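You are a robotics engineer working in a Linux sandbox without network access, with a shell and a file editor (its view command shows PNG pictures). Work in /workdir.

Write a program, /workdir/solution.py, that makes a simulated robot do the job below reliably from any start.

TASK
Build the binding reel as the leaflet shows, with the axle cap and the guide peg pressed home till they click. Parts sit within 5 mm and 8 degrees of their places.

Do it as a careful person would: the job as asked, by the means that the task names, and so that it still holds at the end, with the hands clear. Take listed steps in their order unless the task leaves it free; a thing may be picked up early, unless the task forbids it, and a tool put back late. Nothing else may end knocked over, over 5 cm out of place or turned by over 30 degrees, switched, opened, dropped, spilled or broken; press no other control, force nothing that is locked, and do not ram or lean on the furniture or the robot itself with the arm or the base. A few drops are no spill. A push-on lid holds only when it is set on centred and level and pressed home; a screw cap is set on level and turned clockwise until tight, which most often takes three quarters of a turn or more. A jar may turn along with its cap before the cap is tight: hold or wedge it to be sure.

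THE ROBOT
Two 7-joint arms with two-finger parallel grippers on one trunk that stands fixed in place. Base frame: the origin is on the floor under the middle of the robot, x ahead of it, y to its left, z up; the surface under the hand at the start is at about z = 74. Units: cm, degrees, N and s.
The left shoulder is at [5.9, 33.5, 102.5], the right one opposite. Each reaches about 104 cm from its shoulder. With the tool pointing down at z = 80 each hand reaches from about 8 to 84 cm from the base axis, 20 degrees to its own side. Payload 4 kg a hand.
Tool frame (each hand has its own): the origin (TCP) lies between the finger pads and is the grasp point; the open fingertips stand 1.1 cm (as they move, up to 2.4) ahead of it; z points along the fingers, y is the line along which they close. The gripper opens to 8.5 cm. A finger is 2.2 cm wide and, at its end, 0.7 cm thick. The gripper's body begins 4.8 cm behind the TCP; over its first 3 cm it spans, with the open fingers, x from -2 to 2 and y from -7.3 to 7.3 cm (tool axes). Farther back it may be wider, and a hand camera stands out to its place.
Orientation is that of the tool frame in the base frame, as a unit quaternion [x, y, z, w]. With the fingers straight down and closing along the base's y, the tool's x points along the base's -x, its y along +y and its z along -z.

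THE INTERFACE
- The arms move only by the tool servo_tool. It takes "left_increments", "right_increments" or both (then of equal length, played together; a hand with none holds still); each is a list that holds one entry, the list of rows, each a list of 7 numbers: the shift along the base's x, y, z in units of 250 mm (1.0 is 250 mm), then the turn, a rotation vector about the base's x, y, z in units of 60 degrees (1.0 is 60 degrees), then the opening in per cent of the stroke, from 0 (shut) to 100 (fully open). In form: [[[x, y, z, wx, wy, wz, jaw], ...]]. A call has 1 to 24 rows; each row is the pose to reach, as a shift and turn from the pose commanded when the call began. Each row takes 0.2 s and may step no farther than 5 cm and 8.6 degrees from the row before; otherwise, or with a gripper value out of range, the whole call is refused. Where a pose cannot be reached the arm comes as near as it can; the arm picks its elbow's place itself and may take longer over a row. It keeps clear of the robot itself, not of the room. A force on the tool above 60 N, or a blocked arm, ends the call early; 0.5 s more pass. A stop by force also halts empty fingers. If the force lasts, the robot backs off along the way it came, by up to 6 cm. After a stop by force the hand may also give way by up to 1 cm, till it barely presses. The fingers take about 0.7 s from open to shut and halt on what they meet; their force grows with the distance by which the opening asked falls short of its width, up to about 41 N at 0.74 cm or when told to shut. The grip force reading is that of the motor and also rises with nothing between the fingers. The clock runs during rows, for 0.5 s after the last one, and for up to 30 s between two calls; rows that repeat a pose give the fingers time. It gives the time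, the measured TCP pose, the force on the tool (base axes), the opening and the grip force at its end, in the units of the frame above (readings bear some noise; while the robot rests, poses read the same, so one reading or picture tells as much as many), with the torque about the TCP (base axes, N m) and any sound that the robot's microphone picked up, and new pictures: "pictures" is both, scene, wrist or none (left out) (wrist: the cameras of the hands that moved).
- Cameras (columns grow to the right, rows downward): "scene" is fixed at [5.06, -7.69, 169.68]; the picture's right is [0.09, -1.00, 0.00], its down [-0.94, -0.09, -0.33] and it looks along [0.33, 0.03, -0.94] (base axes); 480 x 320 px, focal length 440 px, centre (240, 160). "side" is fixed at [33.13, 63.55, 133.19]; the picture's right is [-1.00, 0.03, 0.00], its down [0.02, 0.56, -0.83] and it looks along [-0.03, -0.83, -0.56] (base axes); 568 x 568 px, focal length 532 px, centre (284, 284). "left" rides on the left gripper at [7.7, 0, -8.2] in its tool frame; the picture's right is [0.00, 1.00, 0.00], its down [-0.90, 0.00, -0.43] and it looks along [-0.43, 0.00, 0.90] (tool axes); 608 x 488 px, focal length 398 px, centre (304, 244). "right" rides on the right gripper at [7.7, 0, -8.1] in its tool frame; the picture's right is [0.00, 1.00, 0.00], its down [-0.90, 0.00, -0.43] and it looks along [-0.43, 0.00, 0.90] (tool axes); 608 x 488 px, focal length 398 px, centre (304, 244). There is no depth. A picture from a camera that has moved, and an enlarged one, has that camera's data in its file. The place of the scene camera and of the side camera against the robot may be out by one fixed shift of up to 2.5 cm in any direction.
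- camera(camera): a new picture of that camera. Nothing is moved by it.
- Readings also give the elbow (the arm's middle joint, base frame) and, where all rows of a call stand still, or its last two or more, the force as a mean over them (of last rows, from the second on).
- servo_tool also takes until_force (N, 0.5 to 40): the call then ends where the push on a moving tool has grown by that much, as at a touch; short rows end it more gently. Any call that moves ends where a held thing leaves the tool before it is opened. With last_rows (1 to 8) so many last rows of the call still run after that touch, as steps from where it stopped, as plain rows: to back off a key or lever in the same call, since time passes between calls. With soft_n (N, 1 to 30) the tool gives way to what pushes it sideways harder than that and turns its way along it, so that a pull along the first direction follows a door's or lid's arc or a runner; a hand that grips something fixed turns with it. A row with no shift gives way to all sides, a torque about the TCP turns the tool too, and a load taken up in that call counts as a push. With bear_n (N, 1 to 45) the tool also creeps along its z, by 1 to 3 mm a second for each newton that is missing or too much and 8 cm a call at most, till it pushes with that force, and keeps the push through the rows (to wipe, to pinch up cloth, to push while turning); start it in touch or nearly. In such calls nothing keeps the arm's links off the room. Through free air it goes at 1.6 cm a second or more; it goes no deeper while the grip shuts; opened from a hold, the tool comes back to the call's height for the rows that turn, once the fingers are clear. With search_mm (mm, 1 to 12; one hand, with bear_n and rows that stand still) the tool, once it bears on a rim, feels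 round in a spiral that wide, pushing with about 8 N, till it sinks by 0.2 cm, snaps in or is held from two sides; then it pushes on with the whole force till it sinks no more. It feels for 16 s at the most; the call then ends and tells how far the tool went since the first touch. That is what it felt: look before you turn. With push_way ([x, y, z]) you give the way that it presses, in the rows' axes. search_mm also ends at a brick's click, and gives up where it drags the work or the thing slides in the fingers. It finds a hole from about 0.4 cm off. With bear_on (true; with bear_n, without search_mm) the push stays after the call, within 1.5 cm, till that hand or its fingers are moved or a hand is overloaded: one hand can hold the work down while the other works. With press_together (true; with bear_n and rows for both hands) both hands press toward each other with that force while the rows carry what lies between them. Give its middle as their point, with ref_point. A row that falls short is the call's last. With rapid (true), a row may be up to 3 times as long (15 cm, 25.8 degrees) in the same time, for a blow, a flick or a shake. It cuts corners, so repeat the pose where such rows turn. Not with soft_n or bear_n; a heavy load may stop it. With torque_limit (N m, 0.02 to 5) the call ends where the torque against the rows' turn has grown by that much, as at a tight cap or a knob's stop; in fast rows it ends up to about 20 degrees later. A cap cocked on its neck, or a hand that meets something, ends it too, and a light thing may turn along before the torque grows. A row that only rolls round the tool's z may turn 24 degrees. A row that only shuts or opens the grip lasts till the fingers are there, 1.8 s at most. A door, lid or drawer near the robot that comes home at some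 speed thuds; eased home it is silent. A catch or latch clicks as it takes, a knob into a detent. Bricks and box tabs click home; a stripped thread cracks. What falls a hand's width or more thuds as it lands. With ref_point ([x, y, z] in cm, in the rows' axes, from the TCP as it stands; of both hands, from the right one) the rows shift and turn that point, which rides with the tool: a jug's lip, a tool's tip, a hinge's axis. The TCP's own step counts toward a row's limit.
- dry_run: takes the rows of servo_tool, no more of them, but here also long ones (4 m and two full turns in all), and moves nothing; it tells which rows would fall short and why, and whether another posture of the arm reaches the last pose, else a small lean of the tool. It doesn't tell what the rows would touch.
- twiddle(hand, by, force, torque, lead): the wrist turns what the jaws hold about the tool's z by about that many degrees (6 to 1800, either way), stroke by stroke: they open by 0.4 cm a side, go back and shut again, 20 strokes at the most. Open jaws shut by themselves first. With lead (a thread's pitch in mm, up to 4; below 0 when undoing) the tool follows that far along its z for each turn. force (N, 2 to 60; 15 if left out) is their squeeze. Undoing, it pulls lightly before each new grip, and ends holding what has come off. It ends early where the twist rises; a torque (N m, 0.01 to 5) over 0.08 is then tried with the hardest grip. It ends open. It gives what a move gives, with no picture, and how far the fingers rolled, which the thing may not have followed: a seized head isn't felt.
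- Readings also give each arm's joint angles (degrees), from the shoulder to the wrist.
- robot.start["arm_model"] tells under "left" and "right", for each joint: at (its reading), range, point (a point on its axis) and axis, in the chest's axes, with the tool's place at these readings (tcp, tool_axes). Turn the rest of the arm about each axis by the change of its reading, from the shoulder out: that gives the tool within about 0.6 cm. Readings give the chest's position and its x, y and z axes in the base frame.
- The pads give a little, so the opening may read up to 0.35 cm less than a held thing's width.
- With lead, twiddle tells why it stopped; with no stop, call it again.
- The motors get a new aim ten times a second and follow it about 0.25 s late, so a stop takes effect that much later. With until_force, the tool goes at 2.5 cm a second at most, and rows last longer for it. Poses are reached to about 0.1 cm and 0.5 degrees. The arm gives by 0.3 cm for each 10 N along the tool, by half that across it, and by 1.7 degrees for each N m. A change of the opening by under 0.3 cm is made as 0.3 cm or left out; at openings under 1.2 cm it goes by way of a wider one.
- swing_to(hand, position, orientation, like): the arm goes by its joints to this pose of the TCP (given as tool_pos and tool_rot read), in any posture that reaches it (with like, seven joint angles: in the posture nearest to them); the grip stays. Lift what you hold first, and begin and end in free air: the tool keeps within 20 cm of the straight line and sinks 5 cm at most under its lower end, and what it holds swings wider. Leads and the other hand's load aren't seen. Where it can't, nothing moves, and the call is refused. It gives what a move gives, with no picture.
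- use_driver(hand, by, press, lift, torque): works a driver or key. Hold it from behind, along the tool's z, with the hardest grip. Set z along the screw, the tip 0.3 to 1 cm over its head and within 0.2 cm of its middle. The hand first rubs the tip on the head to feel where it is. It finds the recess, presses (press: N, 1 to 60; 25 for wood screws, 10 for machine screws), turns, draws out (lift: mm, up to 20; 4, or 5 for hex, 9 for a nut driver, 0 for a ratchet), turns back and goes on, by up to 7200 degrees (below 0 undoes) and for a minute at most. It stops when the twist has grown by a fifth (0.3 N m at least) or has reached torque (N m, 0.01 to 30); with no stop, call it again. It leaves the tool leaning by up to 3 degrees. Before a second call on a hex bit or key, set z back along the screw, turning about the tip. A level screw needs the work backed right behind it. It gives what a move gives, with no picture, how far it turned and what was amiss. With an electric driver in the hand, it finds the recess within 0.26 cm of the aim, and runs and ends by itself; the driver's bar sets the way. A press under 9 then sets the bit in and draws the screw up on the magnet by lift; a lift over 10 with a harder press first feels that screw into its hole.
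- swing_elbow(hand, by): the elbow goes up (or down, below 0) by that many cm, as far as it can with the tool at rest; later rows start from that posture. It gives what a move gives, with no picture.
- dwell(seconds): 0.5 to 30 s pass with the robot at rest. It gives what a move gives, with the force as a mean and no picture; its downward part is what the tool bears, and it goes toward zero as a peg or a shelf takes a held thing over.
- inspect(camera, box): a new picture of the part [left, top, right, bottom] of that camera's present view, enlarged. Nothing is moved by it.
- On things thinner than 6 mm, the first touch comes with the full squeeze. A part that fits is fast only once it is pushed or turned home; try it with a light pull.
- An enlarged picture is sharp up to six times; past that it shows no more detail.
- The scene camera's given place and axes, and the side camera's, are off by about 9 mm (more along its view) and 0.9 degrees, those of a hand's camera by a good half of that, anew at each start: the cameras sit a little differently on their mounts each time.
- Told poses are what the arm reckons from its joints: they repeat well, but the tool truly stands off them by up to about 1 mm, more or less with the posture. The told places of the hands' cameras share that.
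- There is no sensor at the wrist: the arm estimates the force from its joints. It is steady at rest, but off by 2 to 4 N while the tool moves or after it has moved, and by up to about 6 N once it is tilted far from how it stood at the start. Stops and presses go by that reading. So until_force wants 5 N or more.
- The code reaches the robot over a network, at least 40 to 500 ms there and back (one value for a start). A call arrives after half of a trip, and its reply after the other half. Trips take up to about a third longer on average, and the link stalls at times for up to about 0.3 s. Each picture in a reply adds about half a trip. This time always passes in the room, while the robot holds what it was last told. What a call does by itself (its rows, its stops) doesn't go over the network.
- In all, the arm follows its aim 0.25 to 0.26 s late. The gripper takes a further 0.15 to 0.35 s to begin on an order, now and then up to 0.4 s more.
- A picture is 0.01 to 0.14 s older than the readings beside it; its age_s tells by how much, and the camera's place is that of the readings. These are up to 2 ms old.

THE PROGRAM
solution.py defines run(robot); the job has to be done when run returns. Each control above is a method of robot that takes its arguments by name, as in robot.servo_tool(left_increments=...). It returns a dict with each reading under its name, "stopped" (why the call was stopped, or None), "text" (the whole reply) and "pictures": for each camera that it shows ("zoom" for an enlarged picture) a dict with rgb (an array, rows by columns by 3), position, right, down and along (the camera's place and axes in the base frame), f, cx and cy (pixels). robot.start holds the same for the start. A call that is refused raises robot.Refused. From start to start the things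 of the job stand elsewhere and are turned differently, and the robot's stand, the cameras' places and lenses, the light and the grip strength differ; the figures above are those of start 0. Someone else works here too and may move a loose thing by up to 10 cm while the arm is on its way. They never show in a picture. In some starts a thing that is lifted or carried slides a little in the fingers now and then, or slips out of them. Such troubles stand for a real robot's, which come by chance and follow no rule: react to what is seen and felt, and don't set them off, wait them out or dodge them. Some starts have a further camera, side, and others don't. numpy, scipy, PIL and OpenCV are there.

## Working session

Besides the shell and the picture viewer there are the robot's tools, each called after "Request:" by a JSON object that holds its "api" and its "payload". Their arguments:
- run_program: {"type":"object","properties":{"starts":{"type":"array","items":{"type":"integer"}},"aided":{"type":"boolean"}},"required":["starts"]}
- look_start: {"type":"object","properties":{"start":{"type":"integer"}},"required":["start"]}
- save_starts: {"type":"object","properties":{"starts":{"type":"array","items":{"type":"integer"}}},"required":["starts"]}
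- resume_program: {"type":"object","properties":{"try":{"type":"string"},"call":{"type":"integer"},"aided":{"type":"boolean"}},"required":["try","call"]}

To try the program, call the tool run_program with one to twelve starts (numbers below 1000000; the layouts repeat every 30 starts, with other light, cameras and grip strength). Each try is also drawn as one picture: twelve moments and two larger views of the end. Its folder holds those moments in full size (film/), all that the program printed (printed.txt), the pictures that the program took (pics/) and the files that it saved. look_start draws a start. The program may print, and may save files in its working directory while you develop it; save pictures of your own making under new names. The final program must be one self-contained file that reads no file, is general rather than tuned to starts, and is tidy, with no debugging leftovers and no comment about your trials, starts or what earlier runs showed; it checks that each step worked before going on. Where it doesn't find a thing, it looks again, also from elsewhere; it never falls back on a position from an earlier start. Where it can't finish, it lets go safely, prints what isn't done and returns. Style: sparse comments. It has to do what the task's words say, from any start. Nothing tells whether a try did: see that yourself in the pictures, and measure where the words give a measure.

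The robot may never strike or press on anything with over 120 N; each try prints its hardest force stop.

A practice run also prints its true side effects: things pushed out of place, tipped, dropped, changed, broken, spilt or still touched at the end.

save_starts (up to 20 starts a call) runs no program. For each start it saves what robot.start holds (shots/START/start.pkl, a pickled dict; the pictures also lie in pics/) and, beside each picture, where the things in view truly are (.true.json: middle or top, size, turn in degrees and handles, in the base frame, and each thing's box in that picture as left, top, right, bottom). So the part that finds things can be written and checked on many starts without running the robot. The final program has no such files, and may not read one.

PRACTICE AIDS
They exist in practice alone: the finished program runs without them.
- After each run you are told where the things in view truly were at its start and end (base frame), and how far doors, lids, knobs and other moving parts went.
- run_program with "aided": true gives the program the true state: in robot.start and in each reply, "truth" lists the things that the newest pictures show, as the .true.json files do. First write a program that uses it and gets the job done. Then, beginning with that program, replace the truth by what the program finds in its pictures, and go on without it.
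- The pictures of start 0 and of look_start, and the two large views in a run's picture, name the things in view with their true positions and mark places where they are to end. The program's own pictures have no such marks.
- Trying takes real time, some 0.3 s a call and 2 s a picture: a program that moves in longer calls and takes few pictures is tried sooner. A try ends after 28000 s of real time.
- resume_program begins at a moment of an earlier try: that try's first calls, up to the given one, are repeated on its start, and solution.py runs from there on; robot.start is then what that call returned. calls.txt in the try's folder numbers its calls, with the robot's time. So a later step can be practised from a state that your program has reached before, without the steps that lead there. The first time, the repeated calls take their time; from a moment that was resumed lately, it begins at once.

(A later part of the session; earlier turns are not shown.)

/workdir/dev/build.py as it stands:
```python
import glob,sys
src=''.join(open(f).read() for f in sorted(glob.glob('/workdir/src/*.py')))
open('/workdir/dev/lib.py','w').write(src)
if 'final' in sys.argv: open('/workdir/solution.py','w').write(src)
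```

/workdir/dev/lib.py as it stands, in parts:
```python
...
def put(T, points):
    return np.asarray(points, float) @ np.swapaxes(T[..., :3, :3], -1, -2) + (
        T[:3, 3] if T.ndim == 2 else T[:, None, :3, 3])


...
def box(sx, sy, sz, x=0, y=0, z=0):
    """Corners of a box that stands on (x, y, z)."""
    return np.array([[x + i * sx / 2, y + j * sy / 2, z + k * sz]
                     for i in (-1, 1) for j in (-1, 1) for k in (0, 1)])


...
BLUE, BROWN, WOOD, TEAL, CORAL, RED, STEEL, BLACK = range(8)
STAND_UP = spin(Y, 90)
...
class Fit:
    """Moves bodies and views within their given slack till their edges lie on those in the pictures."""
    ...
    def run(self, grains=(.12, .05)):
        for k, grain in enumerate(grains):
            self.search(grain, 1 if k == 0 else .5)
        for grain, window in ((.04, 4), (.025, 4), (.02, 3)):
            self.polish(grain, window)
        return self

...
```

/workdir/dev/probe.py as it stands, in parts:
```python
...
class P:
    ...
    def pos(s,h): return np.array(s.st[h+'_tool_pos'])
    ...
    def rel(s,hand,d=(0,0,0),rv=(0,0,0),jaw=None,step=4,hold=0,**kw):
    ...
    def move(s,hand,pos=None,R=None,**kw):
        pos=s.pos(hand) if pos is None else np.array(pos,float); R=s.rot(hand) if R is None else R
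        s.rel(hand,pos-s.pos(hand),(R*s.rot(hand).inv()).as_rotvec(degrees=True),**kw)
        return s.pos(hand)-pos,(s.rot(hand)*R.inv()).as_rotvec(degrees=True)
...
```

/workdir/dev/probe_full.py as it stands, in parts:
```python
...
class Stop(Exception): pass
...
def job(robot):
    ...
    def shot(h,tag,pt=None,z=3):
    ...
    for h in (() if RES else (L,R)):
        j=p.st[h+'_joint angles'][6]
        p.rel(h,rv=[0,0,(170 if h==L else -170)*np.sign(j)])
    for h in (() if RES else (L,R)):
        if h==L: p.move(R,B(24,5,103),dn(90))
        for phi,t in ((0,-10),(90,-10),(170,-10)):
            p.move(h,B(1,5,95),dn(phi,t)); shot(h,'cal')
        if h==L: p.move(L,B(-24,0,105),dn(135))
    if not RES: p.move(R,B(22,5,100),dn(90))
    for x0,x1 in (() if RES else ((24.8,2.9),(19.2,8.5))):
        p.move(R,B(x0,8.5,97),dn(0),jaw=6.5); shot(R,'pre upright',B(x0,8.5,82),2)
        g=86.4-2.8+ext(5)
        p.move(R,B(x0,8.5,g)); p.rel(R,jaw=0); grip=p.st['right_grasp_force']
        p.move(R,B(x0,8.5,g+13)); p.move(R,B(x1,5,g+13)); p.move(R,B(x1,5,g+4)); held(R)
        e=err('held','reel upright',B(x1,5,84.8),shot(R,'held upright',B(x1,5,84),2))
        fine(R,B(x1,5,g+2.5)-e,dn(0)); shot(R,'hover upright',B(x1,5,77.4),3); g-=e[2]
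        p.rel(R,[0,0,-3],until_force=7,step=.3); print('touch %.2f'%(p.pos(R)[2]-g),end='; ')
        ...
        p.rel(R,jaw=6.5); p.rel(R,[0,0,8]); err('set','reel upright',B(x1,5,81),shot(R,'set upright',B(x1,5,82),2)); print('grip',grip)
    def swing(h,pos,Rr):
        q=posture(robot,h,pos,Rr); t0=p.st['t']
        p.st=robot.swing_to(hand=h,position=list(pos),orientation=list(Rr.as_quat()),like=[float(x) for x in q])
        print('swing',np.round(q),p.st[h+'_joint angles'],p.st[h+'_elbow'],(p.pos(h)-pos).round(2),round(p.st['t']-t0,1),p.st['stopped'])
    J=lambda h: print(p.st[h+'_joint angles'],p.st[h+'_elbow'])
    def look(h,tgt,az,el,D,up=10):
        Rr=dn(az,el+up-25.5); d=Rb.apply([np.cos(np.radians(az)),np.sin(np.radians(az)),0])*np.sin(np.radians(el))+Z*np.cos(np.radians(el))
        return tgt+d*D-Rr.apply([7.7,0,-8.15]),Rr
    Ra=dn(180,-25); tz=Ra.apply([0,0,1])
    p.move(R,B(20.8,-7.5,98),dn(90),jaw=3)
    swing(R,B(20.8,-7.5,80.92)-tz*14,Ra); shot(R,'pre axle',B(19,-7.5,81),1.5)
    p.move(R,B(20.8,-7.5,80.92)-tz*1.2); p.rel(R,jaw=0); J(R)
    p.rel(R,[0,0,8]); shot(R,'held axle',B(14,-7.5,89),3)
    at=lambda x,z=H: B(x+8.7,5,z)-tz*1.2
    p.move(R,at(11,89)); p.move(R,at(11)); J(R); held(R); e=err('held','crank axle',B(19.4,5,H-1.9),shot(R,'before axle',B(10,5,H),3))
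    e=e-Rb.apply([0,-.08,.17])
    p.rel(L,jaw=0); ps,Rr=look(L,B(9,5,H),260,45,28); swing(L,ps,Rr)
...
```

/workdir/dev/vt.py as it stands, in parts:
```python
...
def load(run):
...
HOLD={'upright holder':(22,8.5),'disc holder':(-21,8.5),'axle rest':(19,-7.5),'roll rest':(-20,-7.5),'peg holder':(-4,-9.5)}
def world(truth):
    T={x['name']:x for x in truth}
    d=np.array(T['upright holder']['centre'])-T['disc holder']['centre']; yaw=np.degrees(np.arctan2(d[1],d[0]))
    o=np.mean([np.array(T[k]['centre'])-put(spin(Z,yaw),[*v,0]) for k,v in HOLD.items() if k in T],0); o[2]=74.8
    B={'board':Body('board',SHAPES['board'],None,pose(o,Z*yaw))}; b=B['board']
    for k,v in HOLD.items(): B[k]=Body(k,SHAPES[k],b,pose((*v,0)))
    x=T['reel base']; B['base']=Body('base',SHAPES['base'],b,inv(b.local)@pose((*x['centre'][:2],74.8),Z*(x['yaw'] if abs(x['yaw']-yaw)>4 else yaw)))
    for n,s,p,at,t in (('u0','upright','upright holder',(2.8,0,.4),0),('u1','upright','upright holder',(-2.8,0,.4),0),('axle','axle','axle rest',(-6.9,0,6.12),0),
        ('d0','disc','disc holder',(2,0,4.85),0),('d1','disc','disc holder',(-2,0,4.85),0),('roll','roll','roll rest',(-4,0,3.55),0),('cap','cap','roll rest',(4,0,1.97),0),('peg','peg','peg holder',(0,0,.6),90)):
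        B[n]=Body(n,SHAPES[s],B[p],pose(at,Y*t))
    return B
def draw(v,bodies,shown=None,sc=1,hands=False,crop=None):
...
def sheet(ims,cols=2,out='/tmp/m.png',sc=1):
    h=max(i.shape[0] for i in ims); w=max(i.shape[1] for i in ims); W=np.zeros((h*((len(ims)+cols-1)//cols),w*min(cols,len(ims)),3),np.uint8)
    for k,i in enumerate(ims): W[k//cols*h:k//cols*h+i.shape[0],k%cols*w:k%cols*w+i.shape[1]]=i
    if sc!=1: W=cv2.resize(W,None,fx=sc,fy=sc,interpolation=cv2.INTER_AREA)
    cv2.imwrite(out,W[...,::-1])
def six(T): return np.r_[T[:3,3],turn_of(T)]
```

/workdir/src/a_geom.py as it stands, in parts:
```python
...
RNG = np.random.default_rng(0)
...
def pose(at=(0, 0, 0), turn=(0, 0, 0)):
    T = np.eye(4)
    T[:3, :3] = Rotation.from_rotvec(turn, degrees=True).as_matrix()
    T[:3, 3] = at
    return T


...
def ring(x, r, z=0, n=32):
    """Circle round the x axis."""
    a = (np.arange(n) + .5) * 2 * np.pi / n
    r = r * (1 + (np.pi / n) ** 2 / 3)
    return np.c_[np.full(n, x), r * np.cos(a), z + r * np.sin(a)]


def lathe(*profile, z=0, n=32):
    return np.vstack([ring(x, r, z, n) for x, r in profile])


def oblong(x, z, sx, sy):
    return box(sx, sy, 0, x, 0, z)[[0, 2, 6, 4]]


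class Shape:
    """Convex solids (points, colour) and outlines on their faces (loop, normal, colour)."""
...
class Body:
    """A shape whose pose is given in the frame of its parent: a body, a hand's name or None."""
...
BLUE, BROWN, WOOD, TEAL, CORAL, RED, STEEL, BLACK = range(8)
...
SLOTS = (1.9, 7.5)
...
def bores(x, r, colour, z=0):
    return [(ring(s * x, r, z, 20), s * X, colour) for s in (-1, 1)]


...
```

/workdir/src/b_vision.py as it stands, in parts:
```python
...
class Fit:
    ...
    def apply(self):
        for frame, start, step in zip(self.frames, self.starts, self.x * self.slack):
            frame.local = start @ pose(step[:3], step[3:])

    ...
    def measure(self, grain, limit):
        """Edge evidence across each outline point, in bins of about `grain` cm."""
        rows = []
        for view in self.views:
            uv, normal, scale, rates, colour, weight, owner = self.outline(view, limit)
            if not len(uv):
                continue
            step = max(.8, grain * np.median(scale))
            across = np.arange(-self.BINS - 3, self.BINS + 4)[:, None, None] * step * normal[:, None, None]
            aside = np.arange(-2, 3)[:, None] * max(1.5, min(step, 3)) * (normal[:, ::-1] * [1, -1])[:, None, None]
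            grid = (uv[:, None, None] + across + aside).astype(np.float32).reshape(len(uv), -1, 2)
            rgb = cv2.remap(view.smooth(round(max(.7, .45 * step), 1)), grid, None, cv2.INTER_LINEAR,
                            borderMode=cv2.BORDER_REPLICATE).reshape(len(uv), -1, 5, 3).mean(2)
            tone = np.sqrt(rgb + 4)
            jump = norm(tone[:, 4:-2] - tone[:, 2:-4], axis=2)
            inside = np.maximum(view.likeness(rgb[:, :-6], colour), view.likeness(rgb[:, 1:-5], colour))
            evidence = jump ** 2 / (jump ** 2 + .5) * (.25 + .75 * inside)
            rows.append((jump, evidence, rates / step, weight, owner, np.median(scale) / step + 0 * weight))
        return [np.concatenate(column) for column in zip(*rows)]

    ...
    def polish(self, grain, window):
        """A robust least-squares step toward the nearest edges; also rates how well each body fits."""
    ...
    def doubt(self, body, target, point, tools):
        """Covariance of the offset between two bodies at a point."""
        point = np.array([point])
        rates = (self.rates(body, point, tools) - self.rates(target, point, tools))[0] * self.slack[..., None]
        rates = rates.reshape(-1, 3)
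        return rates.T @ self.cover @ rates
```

View /tmp/m.png

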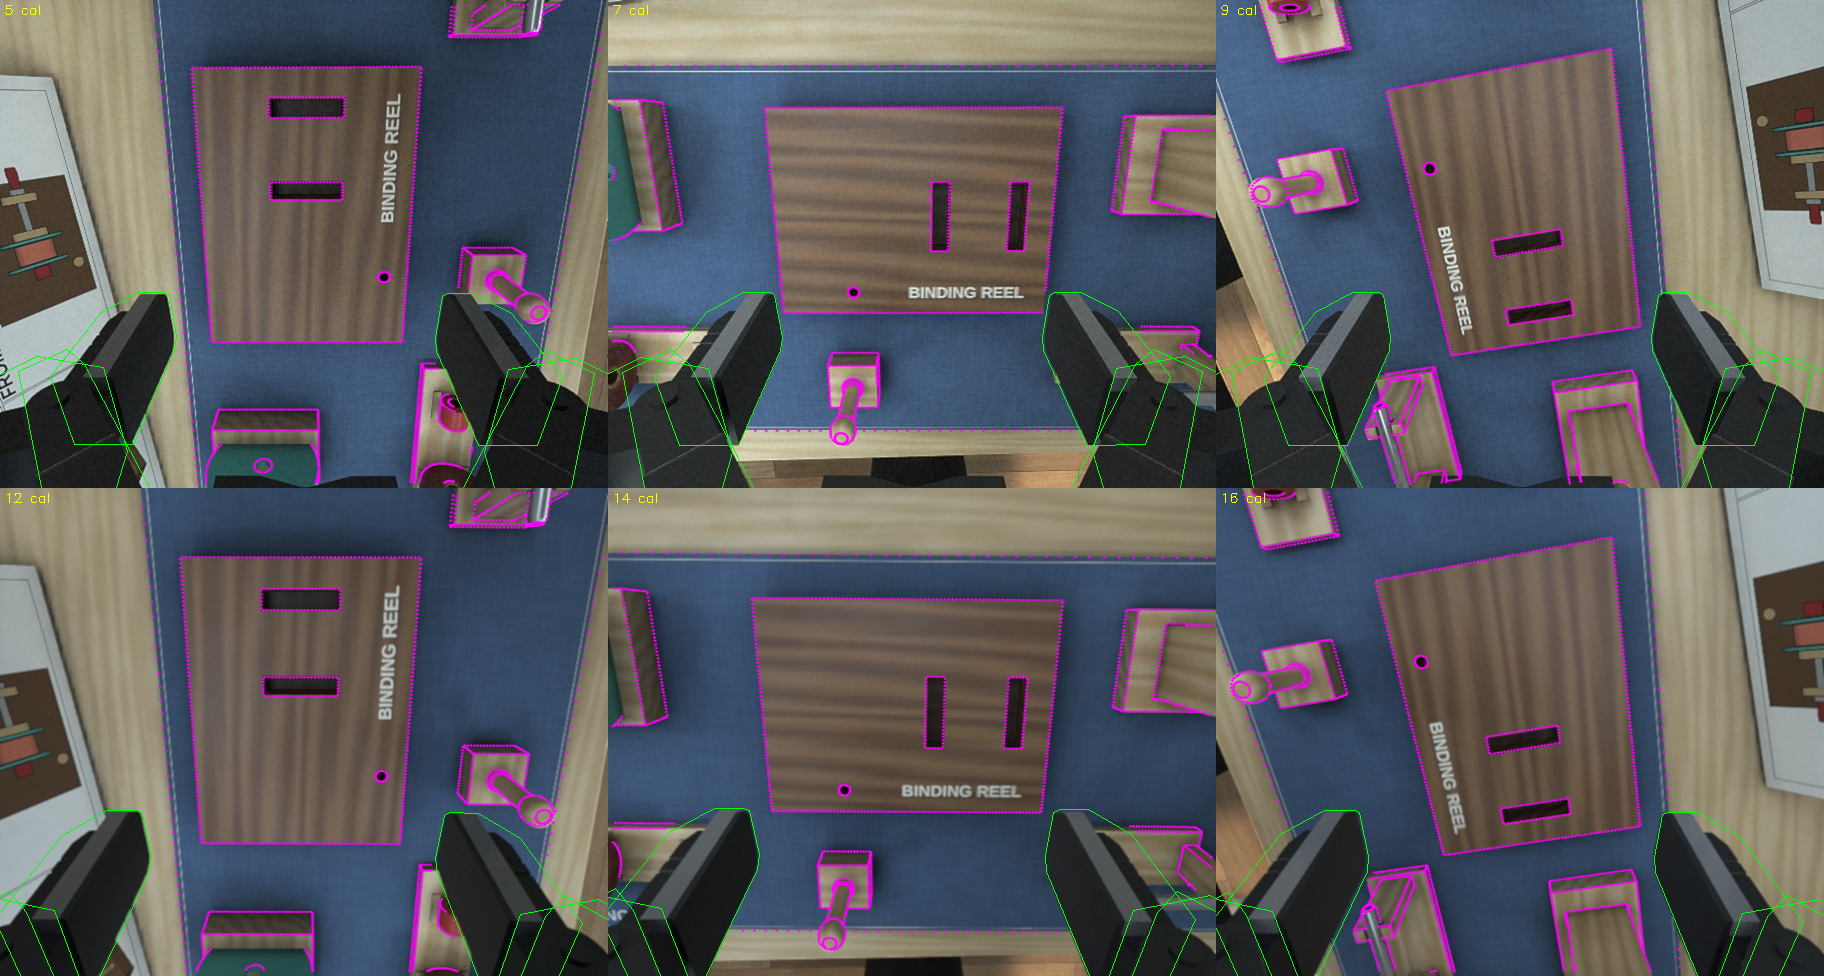

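```bash
cd /workdir; python3 - <<'E'
s=open('/workdir/dev/probe_full.py').read()
a=s.index("    if not RES: p.move(R,B(22,5,100)"); b=s.index("    def swing("); c=s.index("    Ra=dn(180,-25)")
s=s[:a]+s[b:c].replace("print('swing'","(lambda *a:0)('swing'")+'''    p.rel(L,jaw=0); p.rel(R,jaw=0)
    def see(h,tag,pt,az,el,D,z):
        ps,Rr=look(h,pt,az,el,D); ps=np.array(ps); up=ps.copy(); up[2]=max(ps[2],98)
        if p.pos(h)[2]<98: p.move(h,np.r_[p.pos(h)[:2],98])
        swing(h,up,Rr); p.move(h,ps); shot(h,tag,pt,z)
    swing(R,B(28,0,108),dn(90))
    see(L,'axle',B(20,-7.5,79),270,50,24,1.6); see(L,'axle',B(25.5,-7.5,79),260,50,20,3); see(L,'axle',B(14,-7.5,80),200,50,20,3.5)
    see(L,'upright',B(19.2,8.5,82),185,50,20,1.8)
    swing(L,B(-28,0,108),dn(90))
    see(R,'axle',B(25.5,-7.5,79),340,30,20,3)
    see(R,'peg',B(-4,-9.5,79.5),340,55,20,2.6); see(R,'cap',B(-16,-7.5,76.8),0,50,24,5); see(R,'roll',B(-24,-7.5,78.3),330,50,24,2.6); see(R,'disc',B(-19,8.5,79.6),350,55,22,1.9)
    swing(R,B(20,0,108),dn(90))
    src=B(-4,-9.5,81.7); Rg=dn(180); swing(L,src+Z*18,Rg); p.rel(L,jaw=4); p.move(L,src+Z*1.2); p.rel(L,jaw=0); p.rel(L,Z*5); print(p.st['left_opening']); shot(L,'held peg',B(-4,-9.5,82),3)
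    see(R,'held peg',B(-4,-9.5,82.5),0,60,24,4.5); see(R,'held peg',B(-4,-9.5,82.5),300,55,24,4.5)
    p.rel(L,-Z*5,until_force=8); p.rel(L,jaw=4); p.rel(L,Z*15)
    src=B(-16.3,-7.5,76.77); p.move(L,src+Z*20); p.move(L,src+Z*1.45); p.rel(L,jaw=0); p.rel(L,Z*10); print(p.st['left_opening']); p.move(L,B(-12,0,92),dn(180,30)); c=p.pos(L)+dn(180,30).apply([-.3,0,1.45])
    see(R,'held cap',c,0,58,22,6); see(R,'held cap',c,330,58,22,6)
'''
open('/workdir/solution.py','w').write(s)
E
```

```text
(no output)
```

Request:
{"api": "run_program", "payload": {"starts": [4], "aided": true}}

```text
start 4: the program ran to its end; ended at 188 s after 97 calls; force stops 0; side effects: reel cap is still touched; picture: runs/016_start4/film.png
truly, at the start (base frame, cm): reel base middle [52.1, -0.7, 76.1], turned -92.0 degrees; reel upright middle [55.0, -19.0, 80.8], turned -92.0 degrees; reel upright middle [54.8, -24.6, 80.8], turned -92.0 degrees; crank axle middle [39.0, -19.8, 79.0], turned -91.0 degrees; reel disc middle [56.4, 23.2, 79.6], turned 1.0 degrees; reel disc middle [56.3, 19.2, 79.6], turned 0.0 degrees; coral binding roll middle [40.4, 24.7, 78.3], turned 62.0 degrees; axle cap middle [40.2, 16.7, 76.8], turned 167.0 degrees; guide peg middle [37.8, 4.8, 79.0], turned -92.0 degrees; upright holder middle [54.9, -21.8, 75.6], turned -92.0 degrees; axle rest middle [39.0, -18.3, 78.0], turned -92.0 degrees; disc holder middle [56.3, 21.2, 76.1], turned -92.0 degrees; roll rest middle [40.3, 20.7, 75.3], turned -92.0 degrees; blue project board middle [47.1, 0.5, 74.4], turned -92.0 degrees; peg holder middle [37.8, 4.8, 75.8], turned -92.0 degrees; binding reel leaflet middle [77.9, 10.7, 87.3], turned -85.0 degrees
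truly, at the end (base frame, cm): reel base middle [52.1, -0.7, 76.1], turned -92.0 degrees; reel upright middle [55.0, -19.0, 80.8], turned -92.0 degrees; reel upright middle [54.8, -24.6, 80.8], turned -92.0 degrees; crank axle middle [39.0, -19.8, 79.0], turned -91.0 degrees; reel disc middle [56.4, 23.2, 79.6], turned 1.0 degrees; reel disc middle [56.3, 19.2, 79.6], turned 0.0 degrees; coral binding roll middle [40.4, 24.7, 78.3], turned 91.0 degrees; axle cap middle [47.5, 11.4, 90.8], turned 88.0 degrees; guide peg middle [37.7, 4.7, 79.0], turned -92.0 degrees; roll rest middle [40.3, 20.7, 75.3], turned -92.0 degrees; disc holder middle [56.3, 21.2, 76.1], turned -92.0 degrees; peg holder middle [37.7, 4.8, 75.8], turned -92.0 degrees; blue project board middle [47.1, 0.5, 74.4], turned -92.0 degrees; binding reel leaflet middle [77.9, 10.7, 87.3], turned -85.0 degrees; axle rest middle [39.0, -18.3, 78.0], turned -92.0 degrees; upright holder middle [54.9, -21.8, 75.6], turned -92.0 degrees
1.77
2.31
```

```bash
cd /workdir; cat > /tmp/t2.py <<'E'
import sys; sys.path.insert(0,'/workdir/dev')
from vt import *
L,V,lens=load('016_start4'); B=world(L[0][2]['truth']); bs=list(B.values())
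cal=[v for v in V if not v.zoom and 'held' not in v.tag]
pl=[.1,.1,0,0,0,.5]
sl={lens['left']:[.4]*3+[.5]*3,lens['right']:[.4]*3+[.5]*3,B['base']:pl,**{B[k]:pl for k in HOLD}}
f=Fit(cal,bs,sl).run((.25,.12,.05))
for k in lens: print(six(lens[k].local))
Z_=[v for v in V if v.zoom and 'held' not in v.tag]
for v in Z_: v.local=[c for c in cal if c.i==v.i-1][0].local
sheet([draw(v,bs) for v in Z_],3)
E
python3 /tmp/t2.py
```

```text
[-0.003  0.781 -1.047  0.029 -0.216 -0.143]
[ 0.239 -0.023  0.094 -0.077  0.089 -0.315]
```

View /tmp/m.png

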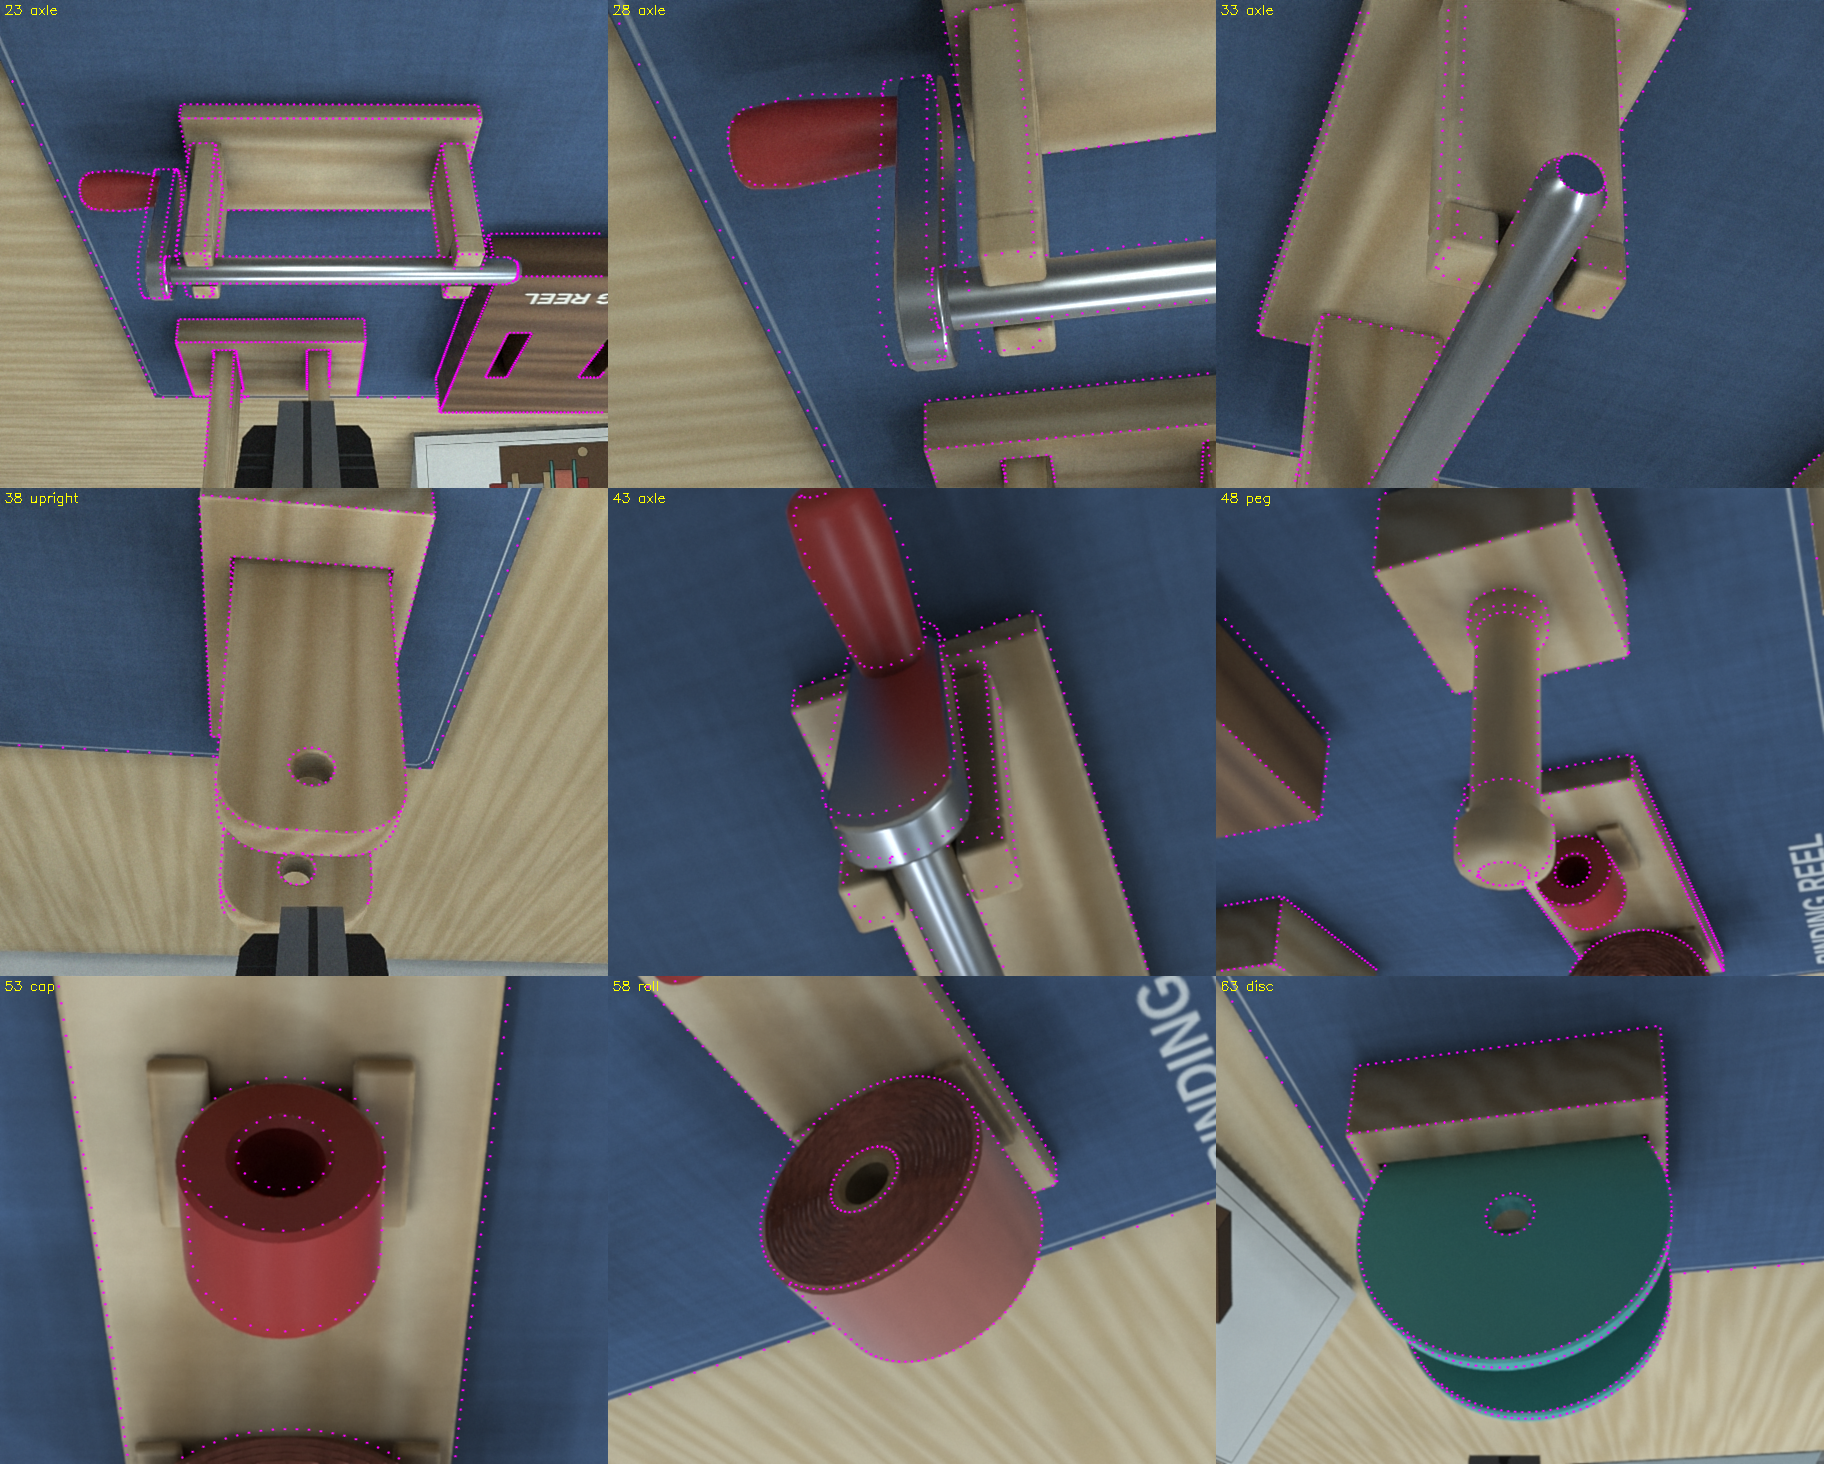

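```bash
cd /workdir; cat > dev/dims.py <<'E'
import sys; sys.path.insert(0,'/workdir/dev')
from vt import *
L,V,lens=load('016_start4'); B=world(L[0][2]['truth']); bs=list(B.values())
cal=[v for v in V if not v.zoom and 'held' not in v.tag]
pl=[.1,.1,0,0,0,.5]
sl={lens['left']:[.4]*3+[.5]*3,lens['right']:[.4]*3+[.5]*3,B['base']:pl,**{B[k]:pl for k in HOLD}}
Fit(cal,bs,sl).run((.25,.12,.05))
def score(f,b):
    jump,ev,rates,w,owner,scale=f.measure(.012,400); m=owner==f.shown.index(b)
    left,mid,right=jump[:,:-2],jump[:,1:-1],jump[:,2:]
    spot=(np.arange(-15,16)+np.clip(.5*(left-right)/(left-2*mid+right-1e-6),-.5,.5))/scale[:,None]
    s=(ev[:,1:-1]*(mid>=np.maximum(left,right))*np.exp(-.5*(spot/.03)**2)).max(1)
    return np.average(s[m],weights=w[m])
def tune(b,make,p,views,slack,extra={},rounds=3):
    keys=list(p); b.shape=make(**p)
    for r in range(rounds):
        f=Fit(views,bs,{b:slack,**extra}).run((.06,.03) if r==0 else ())
        for k in keys:
            c=[p[k]+d*(.04,.02,.012)[r] for d in(0,-3,-2,-1,1,2,3)]; sc=[]
            for x in c:
                b.shape=make(**{**p,k:x}); sc.append(score(f,b))
            p[k]=round(c[int(np.argmax(sc))],3); b.shape=make(**p); f.polish(.02,3)
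    print(b.name,p,round(score(f,b),3),round(f.quality[b],2),six(b.local)); return [draw(v,bs,[b],1) for v in views]
zs=lambda *i:[v for v in V if v.i in i]
fr=[.1,.1,.05,.5,.5,.5]; ims=[]
what=sys.argv[1:]
if 'rest' in what:
    tune(B['axle rest'],lambda a,b,c,d,e,g,h:Shape([(box(a,b,c),WOOD)]+[(box(d,e,g-c,x,0,c),WOOD) for x in(-h,h)]),dict(a=11.5,b=5,c=.8,d=1,e=2.7,g=6.4,h=4.9),zs(22,23,28,33,43),pl)
    ims+=tune(B['axle'],lambda t,c,l,k,r1,r2,h0,h1,h2,e,hx:Shape([(lathe((0,t),(c,.5),(l,.5)),STEEL),(np.vstack([lathe((l,r1),(k,r1)),lathe((l,r2),(k,r2),z=-4)]),STEEL),(lathe((k,h0),(hx,h1),(e-.25,h2),(e,h2-.25),z=-4,n=20),RED)]),
       dict(t=.3,c=.3,l=12.85,k=13.55,r1=1.05,r2=.85,h0=.55,h1=.78,h2=.7,e=16.8,hx=15.8),zs(23,28,33,43),[.1,.1,.05,2,.5,.5],{B['axle rest']:pl})
if 'round' in what:
    ims+=tune(B['d0'],lambda r,t,c,h:Shape([(lathe((-t,r-c),(c-t,r),(t-c,r),(t,r-c),n=64),TEAL)],bores(t,h,TEAL)),dict(r=4.45,t=.3,c=.13,h=.62),zs(62,63,57),[.1,.1,.05,0,1,1],{B['disc holder']:pl})[1:2]
    ims+=tune(B['roll'],lambda r,t,c,h:Shape([(lathe((-t,r-c),(c-t,r),(t-c,r),(t,r-c),n=48),CORAL)],bores(t,h,CORAL)),dict(r=2.75,t=1.6,c=.14,h=.85),zs(58,57,52,48),[.1,.1,.05,0,1,1],{B['roll rest']:pl})[:1]
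    ims+=tune(B['cap'],lambda r,t,c,h,f:Shape([(lathe((-t,r-f),(f*.3-t,r-.3*f),(f-t,r),(t-c,r),(t,r-c)),RED)],bores(t,h,RED)[1:]),dict(r=1.18,t=1.,c=.13,h=.52,f=.2),zs(53,48,57),[.1,.1,.05,0,1,1],{B['roll rest']:pl})[:2]
    def up(w,t,H,r,h,z):
        a=np.radians(np.linspace(0,90,7)); side=np.vstack([[w,0],np.c_[w-r+r*np.cos(a),H-r+r*np.sin(a)]])
        return Shape([(np.array([[x,s*y,z] for x in(-t,t) for s in(-1,1) for y,z in side]),WOOD)],bores(t,h,WOOD,z))
    ims+=tune(B['u1'],up,dict(w=2.5,t=.6,H=11.2,r=1.5,h=.6,z=9.2),zs(38,37,22,27),[.1,.1,0,.5,.5,.5],{B['upright holder']:pl})[2:]
    tune(B['base'],lambda a,b,c,d,e,x,y,r:Shape([(box(20,15,2.6),BROWN)],[(oblong(x,2.6,c,d),Z,BROWN) for x in(a,b)]+[(put(pose((x,y,2.6))@STAND_UP,ring(0,r,n=20)),Z,BROWN)]),dict(a=1.9,b=7.5,c=1.29,d=5.06,e=0,x=-4.55,y=-5.8,r=.42),[v for v in V if v.tag=='cal'],pl)
if 'peg' in what:
    vs=[v for v in V if v.tag=='held peg' and v.zoom]; b=B['peg']; b.local=inv(vs[0].tools['left'])@pose(Z*5)@b.world(); b.parent='left'
    ims+=tune(b,lambda t,c,r,l,k,m,s,kc:Shape([(lathe((0,t),(-c,r),(l,r),n=24),WOOD),(lathe((l,k),(m,k),(m-kc,s),n=24),WOOD),(lathe((m-kc,s),(-5.8,s),n=24),WOOD),(lathe((-5.6,.6),(-6,.85),(-6.4,.9),(-6.9,.78),(-7.2,.45),n=24),WOOD)]),dict(t=.25,c=.2,r=.39,l=-1.4,k=.8,m=-1.75,s=.6,kc=.25),vs,[.1,.2,.2,0,2,2])
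sheet(ims,3,sc=.85)
E
time python3 dev/dims.py rest peg & python3 - <<'E'
import time; time.sleep(3)
import subprocess
s=open('/workdir/dev/dims.py').read().replace("sheet(ims,3,sc=.85)","sheet(ims,3,'/tmp/m2.png',sc=.85)")
open('/tmp/d2.py','w').write(s); subprocess.run('python3 /tmp/d2.py round',shell=True)
E
wait
```

```text
axle rest {'a': 11.564, 'b': 4.948, 'c': 0.812, 'd': 0.968, 'e': 2.76, 'g': 6.412, 'h': 4.84} 0.428 0.89 [19.041 -7.425  0.     0.     0.     0.072]
axle {'t': 0.396, 'c': 0.164, 'l': 12.79, 'k': 13.55, 'r1': 1.05, 'r2': 0.83, 'h0': 0.59, 'h1': 0.8, 'h2': 0.7, 'e': 16.808, 'hx': 15.94} 0.65 0.95 [-6.827  0.006  6.148 -0.155  0.102  0.048]
peg {'t': 0.29, 'c': 0.168, 'r': 0.402, 'l': -1.376, 'k': 0.8, 'm': -1.786, 's': 0.66, 'kc': 0.35} 0.4 0.76 [ -0.143  -0.03    7.427  -0.022 -89.786  -0.367]
d0 {'r': 4.45, 't': 0.332, 'c': 0.058, 'h': 0.592} 0.549 0.91 [ 1.983 -0.006  4.9    0.002  0.131 -0.308]
roll {'r': 2.75, 't': 1.612, 'c': 0.1, 'h': 0.83} 0.446 0.79 [-4.014 -0.027  3.541  0.    -0.232  0.316]
cap {'r': 1.18, 't': 1.0, 'c': 0.07, 'h': 0.48, 'f': 0.2} 0.55 0.89 [ 3.969 -0.009  1.985  0.    -0.187 -0.005]
u1 {'w': 2.5, 't': 0.56, 'H': 11.232, 'r': 1.652, 'h': 0.54, 'z': 9.272} 0.568 0.93 [-2.814  0.004  0.4   -0.039 -0.017 -0.523]
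base {'a': 1.98, 'b': 7.48, 'c': 1.238, 'd': 5.028, 'e': 0.0, 'x': -4.506, 'y': -5.804, 'r': 0.352} 0.664 0.96 [1.049 5.046 0.    0.    0.    0.134]
real	1m7.562s
user	1m4.547s
sys	0m0.592s
```

View /tmp/m.png

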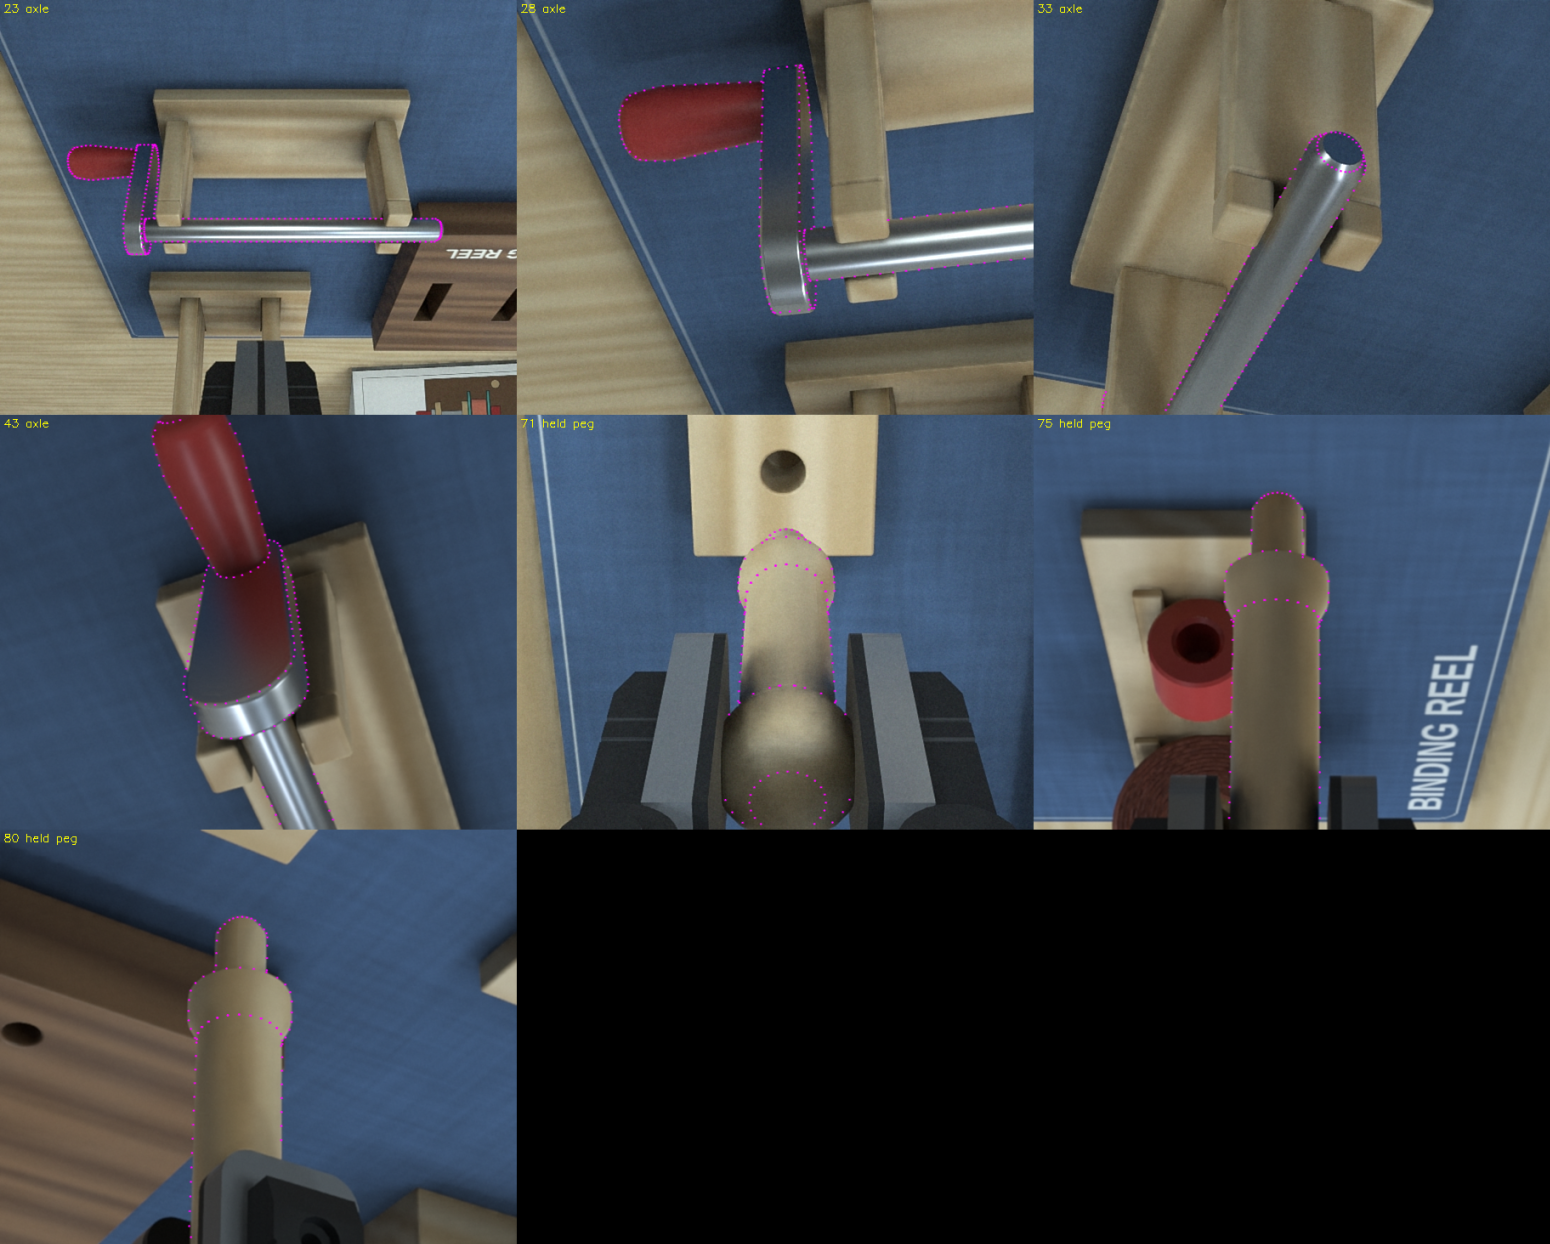

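```bash
cd /workdir; python3 - <<'E'
import re
s=open('src/a_geom.py').read()
a=s.index("SLOTS = "); 
s=s[:a]+'''SLOTS = (2, 7.5)
PEG_HOLE = (-4.5, -5.8, 2.6)
BORE_HEIGHT = 9.2
AXLE_HEIGHT = .6 + BORE_HEIGHT
SHAFT = 12.8


def upright_points():
    a = np.radians(np.linspace(0, 90, 7))
    side = np.vstack([[2.5, 0], np.c_[.9 + 1.6 * np.cos(a), 9.6 + 1.6 * np.sin(a)]])
    return np.array([[x, s * y, z] for x in (-.585, .585) for s in (-1, 1) for y, z in side])


def drum(half, r, bevel, n):
    return lathe((-half, r - bevel), (bevel - half, r), (half - bevel, r), (half, r - bevel), n=n)


def bores(x, r, colour, z=0):
    return [(ring(s * x, r, z, 20), s * X, colour) for s in (-1, 1)]


# Round parts lie along x; the axle's and the peg's origin is the tip, the cap opens toward +x.
SHAPES = {
    'board': Shape([(box(62, 31, .8, z=-.8), BLUE)], pitch=1, grain=2.5),
    'base': Shape([(box(20, 15, 2.6), BROWN)],
                  [(oblong(x, 2.6, 1.28, 5.07), Z, BROWN) for x in SLOTS]
                  + [(put(pose(PEG_HOLE) @ STAND_UP, ring(0, .41, n=20)), Z, BROWN)], grain=1),
    'upright holder': Shape([(box(11, 7, 1.6), WOOD)], [(oblong(x, 1.6, 1.35, 5.15), Z, WOOD) for x in (-2.8, 2.8)]),
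    'axle rest': Shape([(box(11.5, 5, .8), WOOD)] + [(box(1, 2.8, 5.6, x, 0, .8), WOOD) for x in (-4.85, 4.85)]),
    'disc holder': Shape([(box(7.5, 9, 2.6), WOOD)]),
    'roll rest': Shape([(box(15, 5, .8), WOOD)]),
    'peg holder': Shape([(box(4, 4, 2), WOOD)]),
    'upright': Shape([(upright_points(), WOOD)], bores(.585, .56, WOOD, BORE_HEIGHT)),
    'axle': Shape([(lathe((0, .36), (.18, .5), (SHAFT, .5)), STEEL),
                   (np.vstack([lathe((SHAFT, r), (13.55, r), z=z) for r, z in ((1.05, 0), (.84, -4))]), STEEL),
                   (lathe((13.55, .59), (15.9, .8), (16.55, .7), (16.8, .45), z=-4, n=20), RED)], grain=.4),
    'disc': Shape([(drum(.32, 4.45, .07, 64), TEAL)], bores(.32, .6, TEAL)),
    'roll': Shape([(drum(1.6, 2.75, .1, 48), CORAL)], bores(1.6, .83, CORAL)),
    'cap': Shape([(lathe((-1, .98), (-.94, 1.12), (-.8, 1.18), (.92, 1.18), (1, 1.1)), RED)],
                 bores(1, .5, RED)[1:], grain=.4),
    'peg': Shape([(lathe((0, .28), (-.17, .4), (-1.4, .4), n=24), WOOD),
                  (lathe((-1.4, .8), (-1.8, .8), (-2.35, .58), n=24), WOOD),
                  (lathe((-1.8, .65), (-6.2, .65), n=24), WOOD),
                  (lathe((-5.6, .58), (-6.05, .86), (-6.4, .9), (-6.8, .83), (-7.1, .62), (-7.2, .35), n=24), WOOD)],
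                 grain=.4),
}
'''
open('src/a_geom.py','w').write(s)
s=open('src/b_vision.py').read()
s=s.replace("""            tone = np.sqrt(rgb + 4)
            jump = norm(tone[:, 4:-2] - tone[:, 2:-4], axis=2)
""","""            jump = norm(rgb[:, 4:-2] - rgb[:, 2:-4], axis=2) / 20
            contrast = jump ** 2 * 200 / (rgb[:, 4:-2] + rgb[:, 2:-4] + 10).mean(2)
""").replace("evidence = jump ** 2 / (jump ** 2 + .5) *","evidence = contrast / (contrast + .5) *")
open('src/b_vision.py','w').write(s)
s=open('dev/vt.py').read()
s=s.replace("(-6.9,0,6.12)","(-6.85,0,6.14)").replace("(2,0,4.85)","(2,0,4.87)").replace("(-2,0,4.85)","(-2,0,4.87)")
open('dev/vt.py','w').write(s)
E
cat > /tmp/t3.py <<'E'
import sys; sys.path.insert(0,'/workdir/dev')
from vt import *
import lib
L0,V0,lens=load('011_start2'); B=world(L0[0][2]['truth']); bs=list(B.values())
pl=[.1,.1,0,0,0,.5]
sl={lens['left']:[.5]*3+[.5]*3,lens['right']:[.5]*3+[.5]*3,B['base']:pl,**{B[k]:pl for k in HOLD}}
f=Fit([v for v in V0 if v.tag=='cal'],bs,sl).run((.25,.12,.05))
for k in lens: print(six(lens[k].local))
for u,x in (('u0',2),('u1',7.5)): B[u].parent=B['base']; B[u].local=pose((x,0,.6))
L,V,_=load('014_start2')
for v in V: v.lens=lens[v.hand]
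ims=[]
for tag,x in (('hover axle',8.5),('entry axle',7.3),('mid axle',3.1),('in axle',1.3)):
  vs=[v for v in V if v.tag==tag]
  for trial in range(3):
    ax=B['axle']; ax.parent='right'; ax.local=inv(vs[0].tools['right'])@B['base'].world()@pose((x,0,9.8))@pose(RNG.normal(size=3)*[.3,.05,.3],RNG.normal(size=3)*[1,2,.3])
    t=time.time(); us=[.03,.02,.0,.2,1.2,.4]
    f=Fit(vs,bs,{B['base']:[.15,.15,0,0,0,.5],B['u0']:us,B['u1']:us,ax:[.4,.15,.4,3,3,1]}).run()
    rel=inv(B['base'].world())@ax.world(vs[0].tools)
    print(tag,six(rel),[round(float(q),2) for q in f.quality.values()],np.sqrt(np.linalg.eigvalsh(f.doubt(ax,B['u1'],ax.world(vs[0].tools)[:3,3],vs[0].tools))),six(B['u1'].local)[[0,1,4,5]],round(time.time()-t,1))
  if tag=='hover axle':
    ims+=[draw(v,bs) for v in vs if v.zoom]
    print([six(v.local).round(2) for v in vs])
    for z in (9.1,9.2,9.25,9.3,9.4):
        b=Body('h',Shape([(box(.01,.01,.01),WOOD)],bores(.585,.58,WOOD,z)),B['u1'],np.eye(4))
        ims.append(draw(vs[1],[],[b],2,crop=(150,60,454,304)))
sheet(ims,4,sc=.75)
E
python3 /tmp/t3.py
```

```text
[-0.181  0.359  0.118  0.498 -0.134  0.206]
[ 0.134  0.088 -1.323 -0.001  0.093  0.159]
hover axle [ 8.488  0.045  9.82   0.485 -0.534 -0.286] [0.92, 0.85, 0.92, 0.91] [0.013 0.017 0.027] [ 7.502 -0.008 -0.008  0.032] 0.5
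hover axle [ 8.541  0.049  9.811  0.727 -0.385 -0.257] [0.92, 0.85, 0.92, 0.91] [0.013 0.017 0.027] [ 7.506 -0.01  -0.022  0.033] 0.4
hover axle [ 8.543  0.049  9.812  0.643 -0.384 -0.249] [0.91, 0.85, 0.92, 0.91] [0.013 0.017 0.027] [ 7.509 -0.013 -0.04   0.035] 0.4
[array([ 0.06, -0.09,  0.04, -0.03,  0.07,  0.04]), array([ 0.07, -0.05,  0.  , -0.01,  0.05,  0.02]), array([-0.1 , -0.06, -0.07,  0.01, -0.05,  0.08]), array([-0.07, -0.04, -0.  ,  0.09, -0.05, -0.04])]
entry axle [ 7.405  0.031  9.841  0.523 -0.196 -0.191] [0.94, 0.87, 0.92, 0.93] [0.013 0.029 0.037] [ 7.528 -0.013 -1.326  0.017] 0.4
entry axle [ 7.407  0.033  9.841  0.535 -0.186 -0.196] [0.94, 0.88, 0.92, 0.93] [0.013 0.029 0.038] [ 7.538 -0.014 -1.394  0.019] 0.4
entry axle [ 7.41   0.035  9.836  0.512 -0.199 -0.192] [0.94, 0.87, 0.92, 0.93] [0.013 0.029 0.038] [ 7.542 -0.015 -1.423  0.011] 0.3
mid axle [ 3.154  0.027  9.849  0.418 -0.198 -0.2  ] [0.98, 0.86, 0.87, 0.97] [0.021 0.031 0.145] [ 7.547 -0.016 -2.025  0.016] 0.2
mid axle [ 3.156  0.021  9.854  0.544 -0.158 -0.193] [0.98, 0.86, 0.87, 0.97] [0.021 0.031 0.146] [ 7.55  -0.016 -2.039  0.027] 0.2
mid axle [ 3.089 -0.113  9.216  1.603 -2.185  0.355] [0.87, 0.86, 0.85, 0.7] [0.031 0.042 0.154] [ 7.553 -0.016 -2.066  0.037] 0.2
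in axle [ 1.554  0.319  9.495 -1.073 -0.026  0.174] [0.98, 0.91, 0.93, 0.75] [0.022 0.026 0.033] [ 7.537 -0.015 -1.792 -0.045] 0.4
in axle [ 1.368  0.017  9.81   0.13  -0.338 -0.211] [0.99, 0.92, 0.93, 0.96] [0.022 0.025 0.031] [ 7.532 -0.014 -1.776 -0.051] 0.4
in axle [ 1.252  0.095  9.764  1.842 -1.219 -1.514] [0.99, 0.92, 0.93, 0.87] [0.024 0.026 0.035] [ 7.53  -0.015 -1.765 -0.058] 0.4
```

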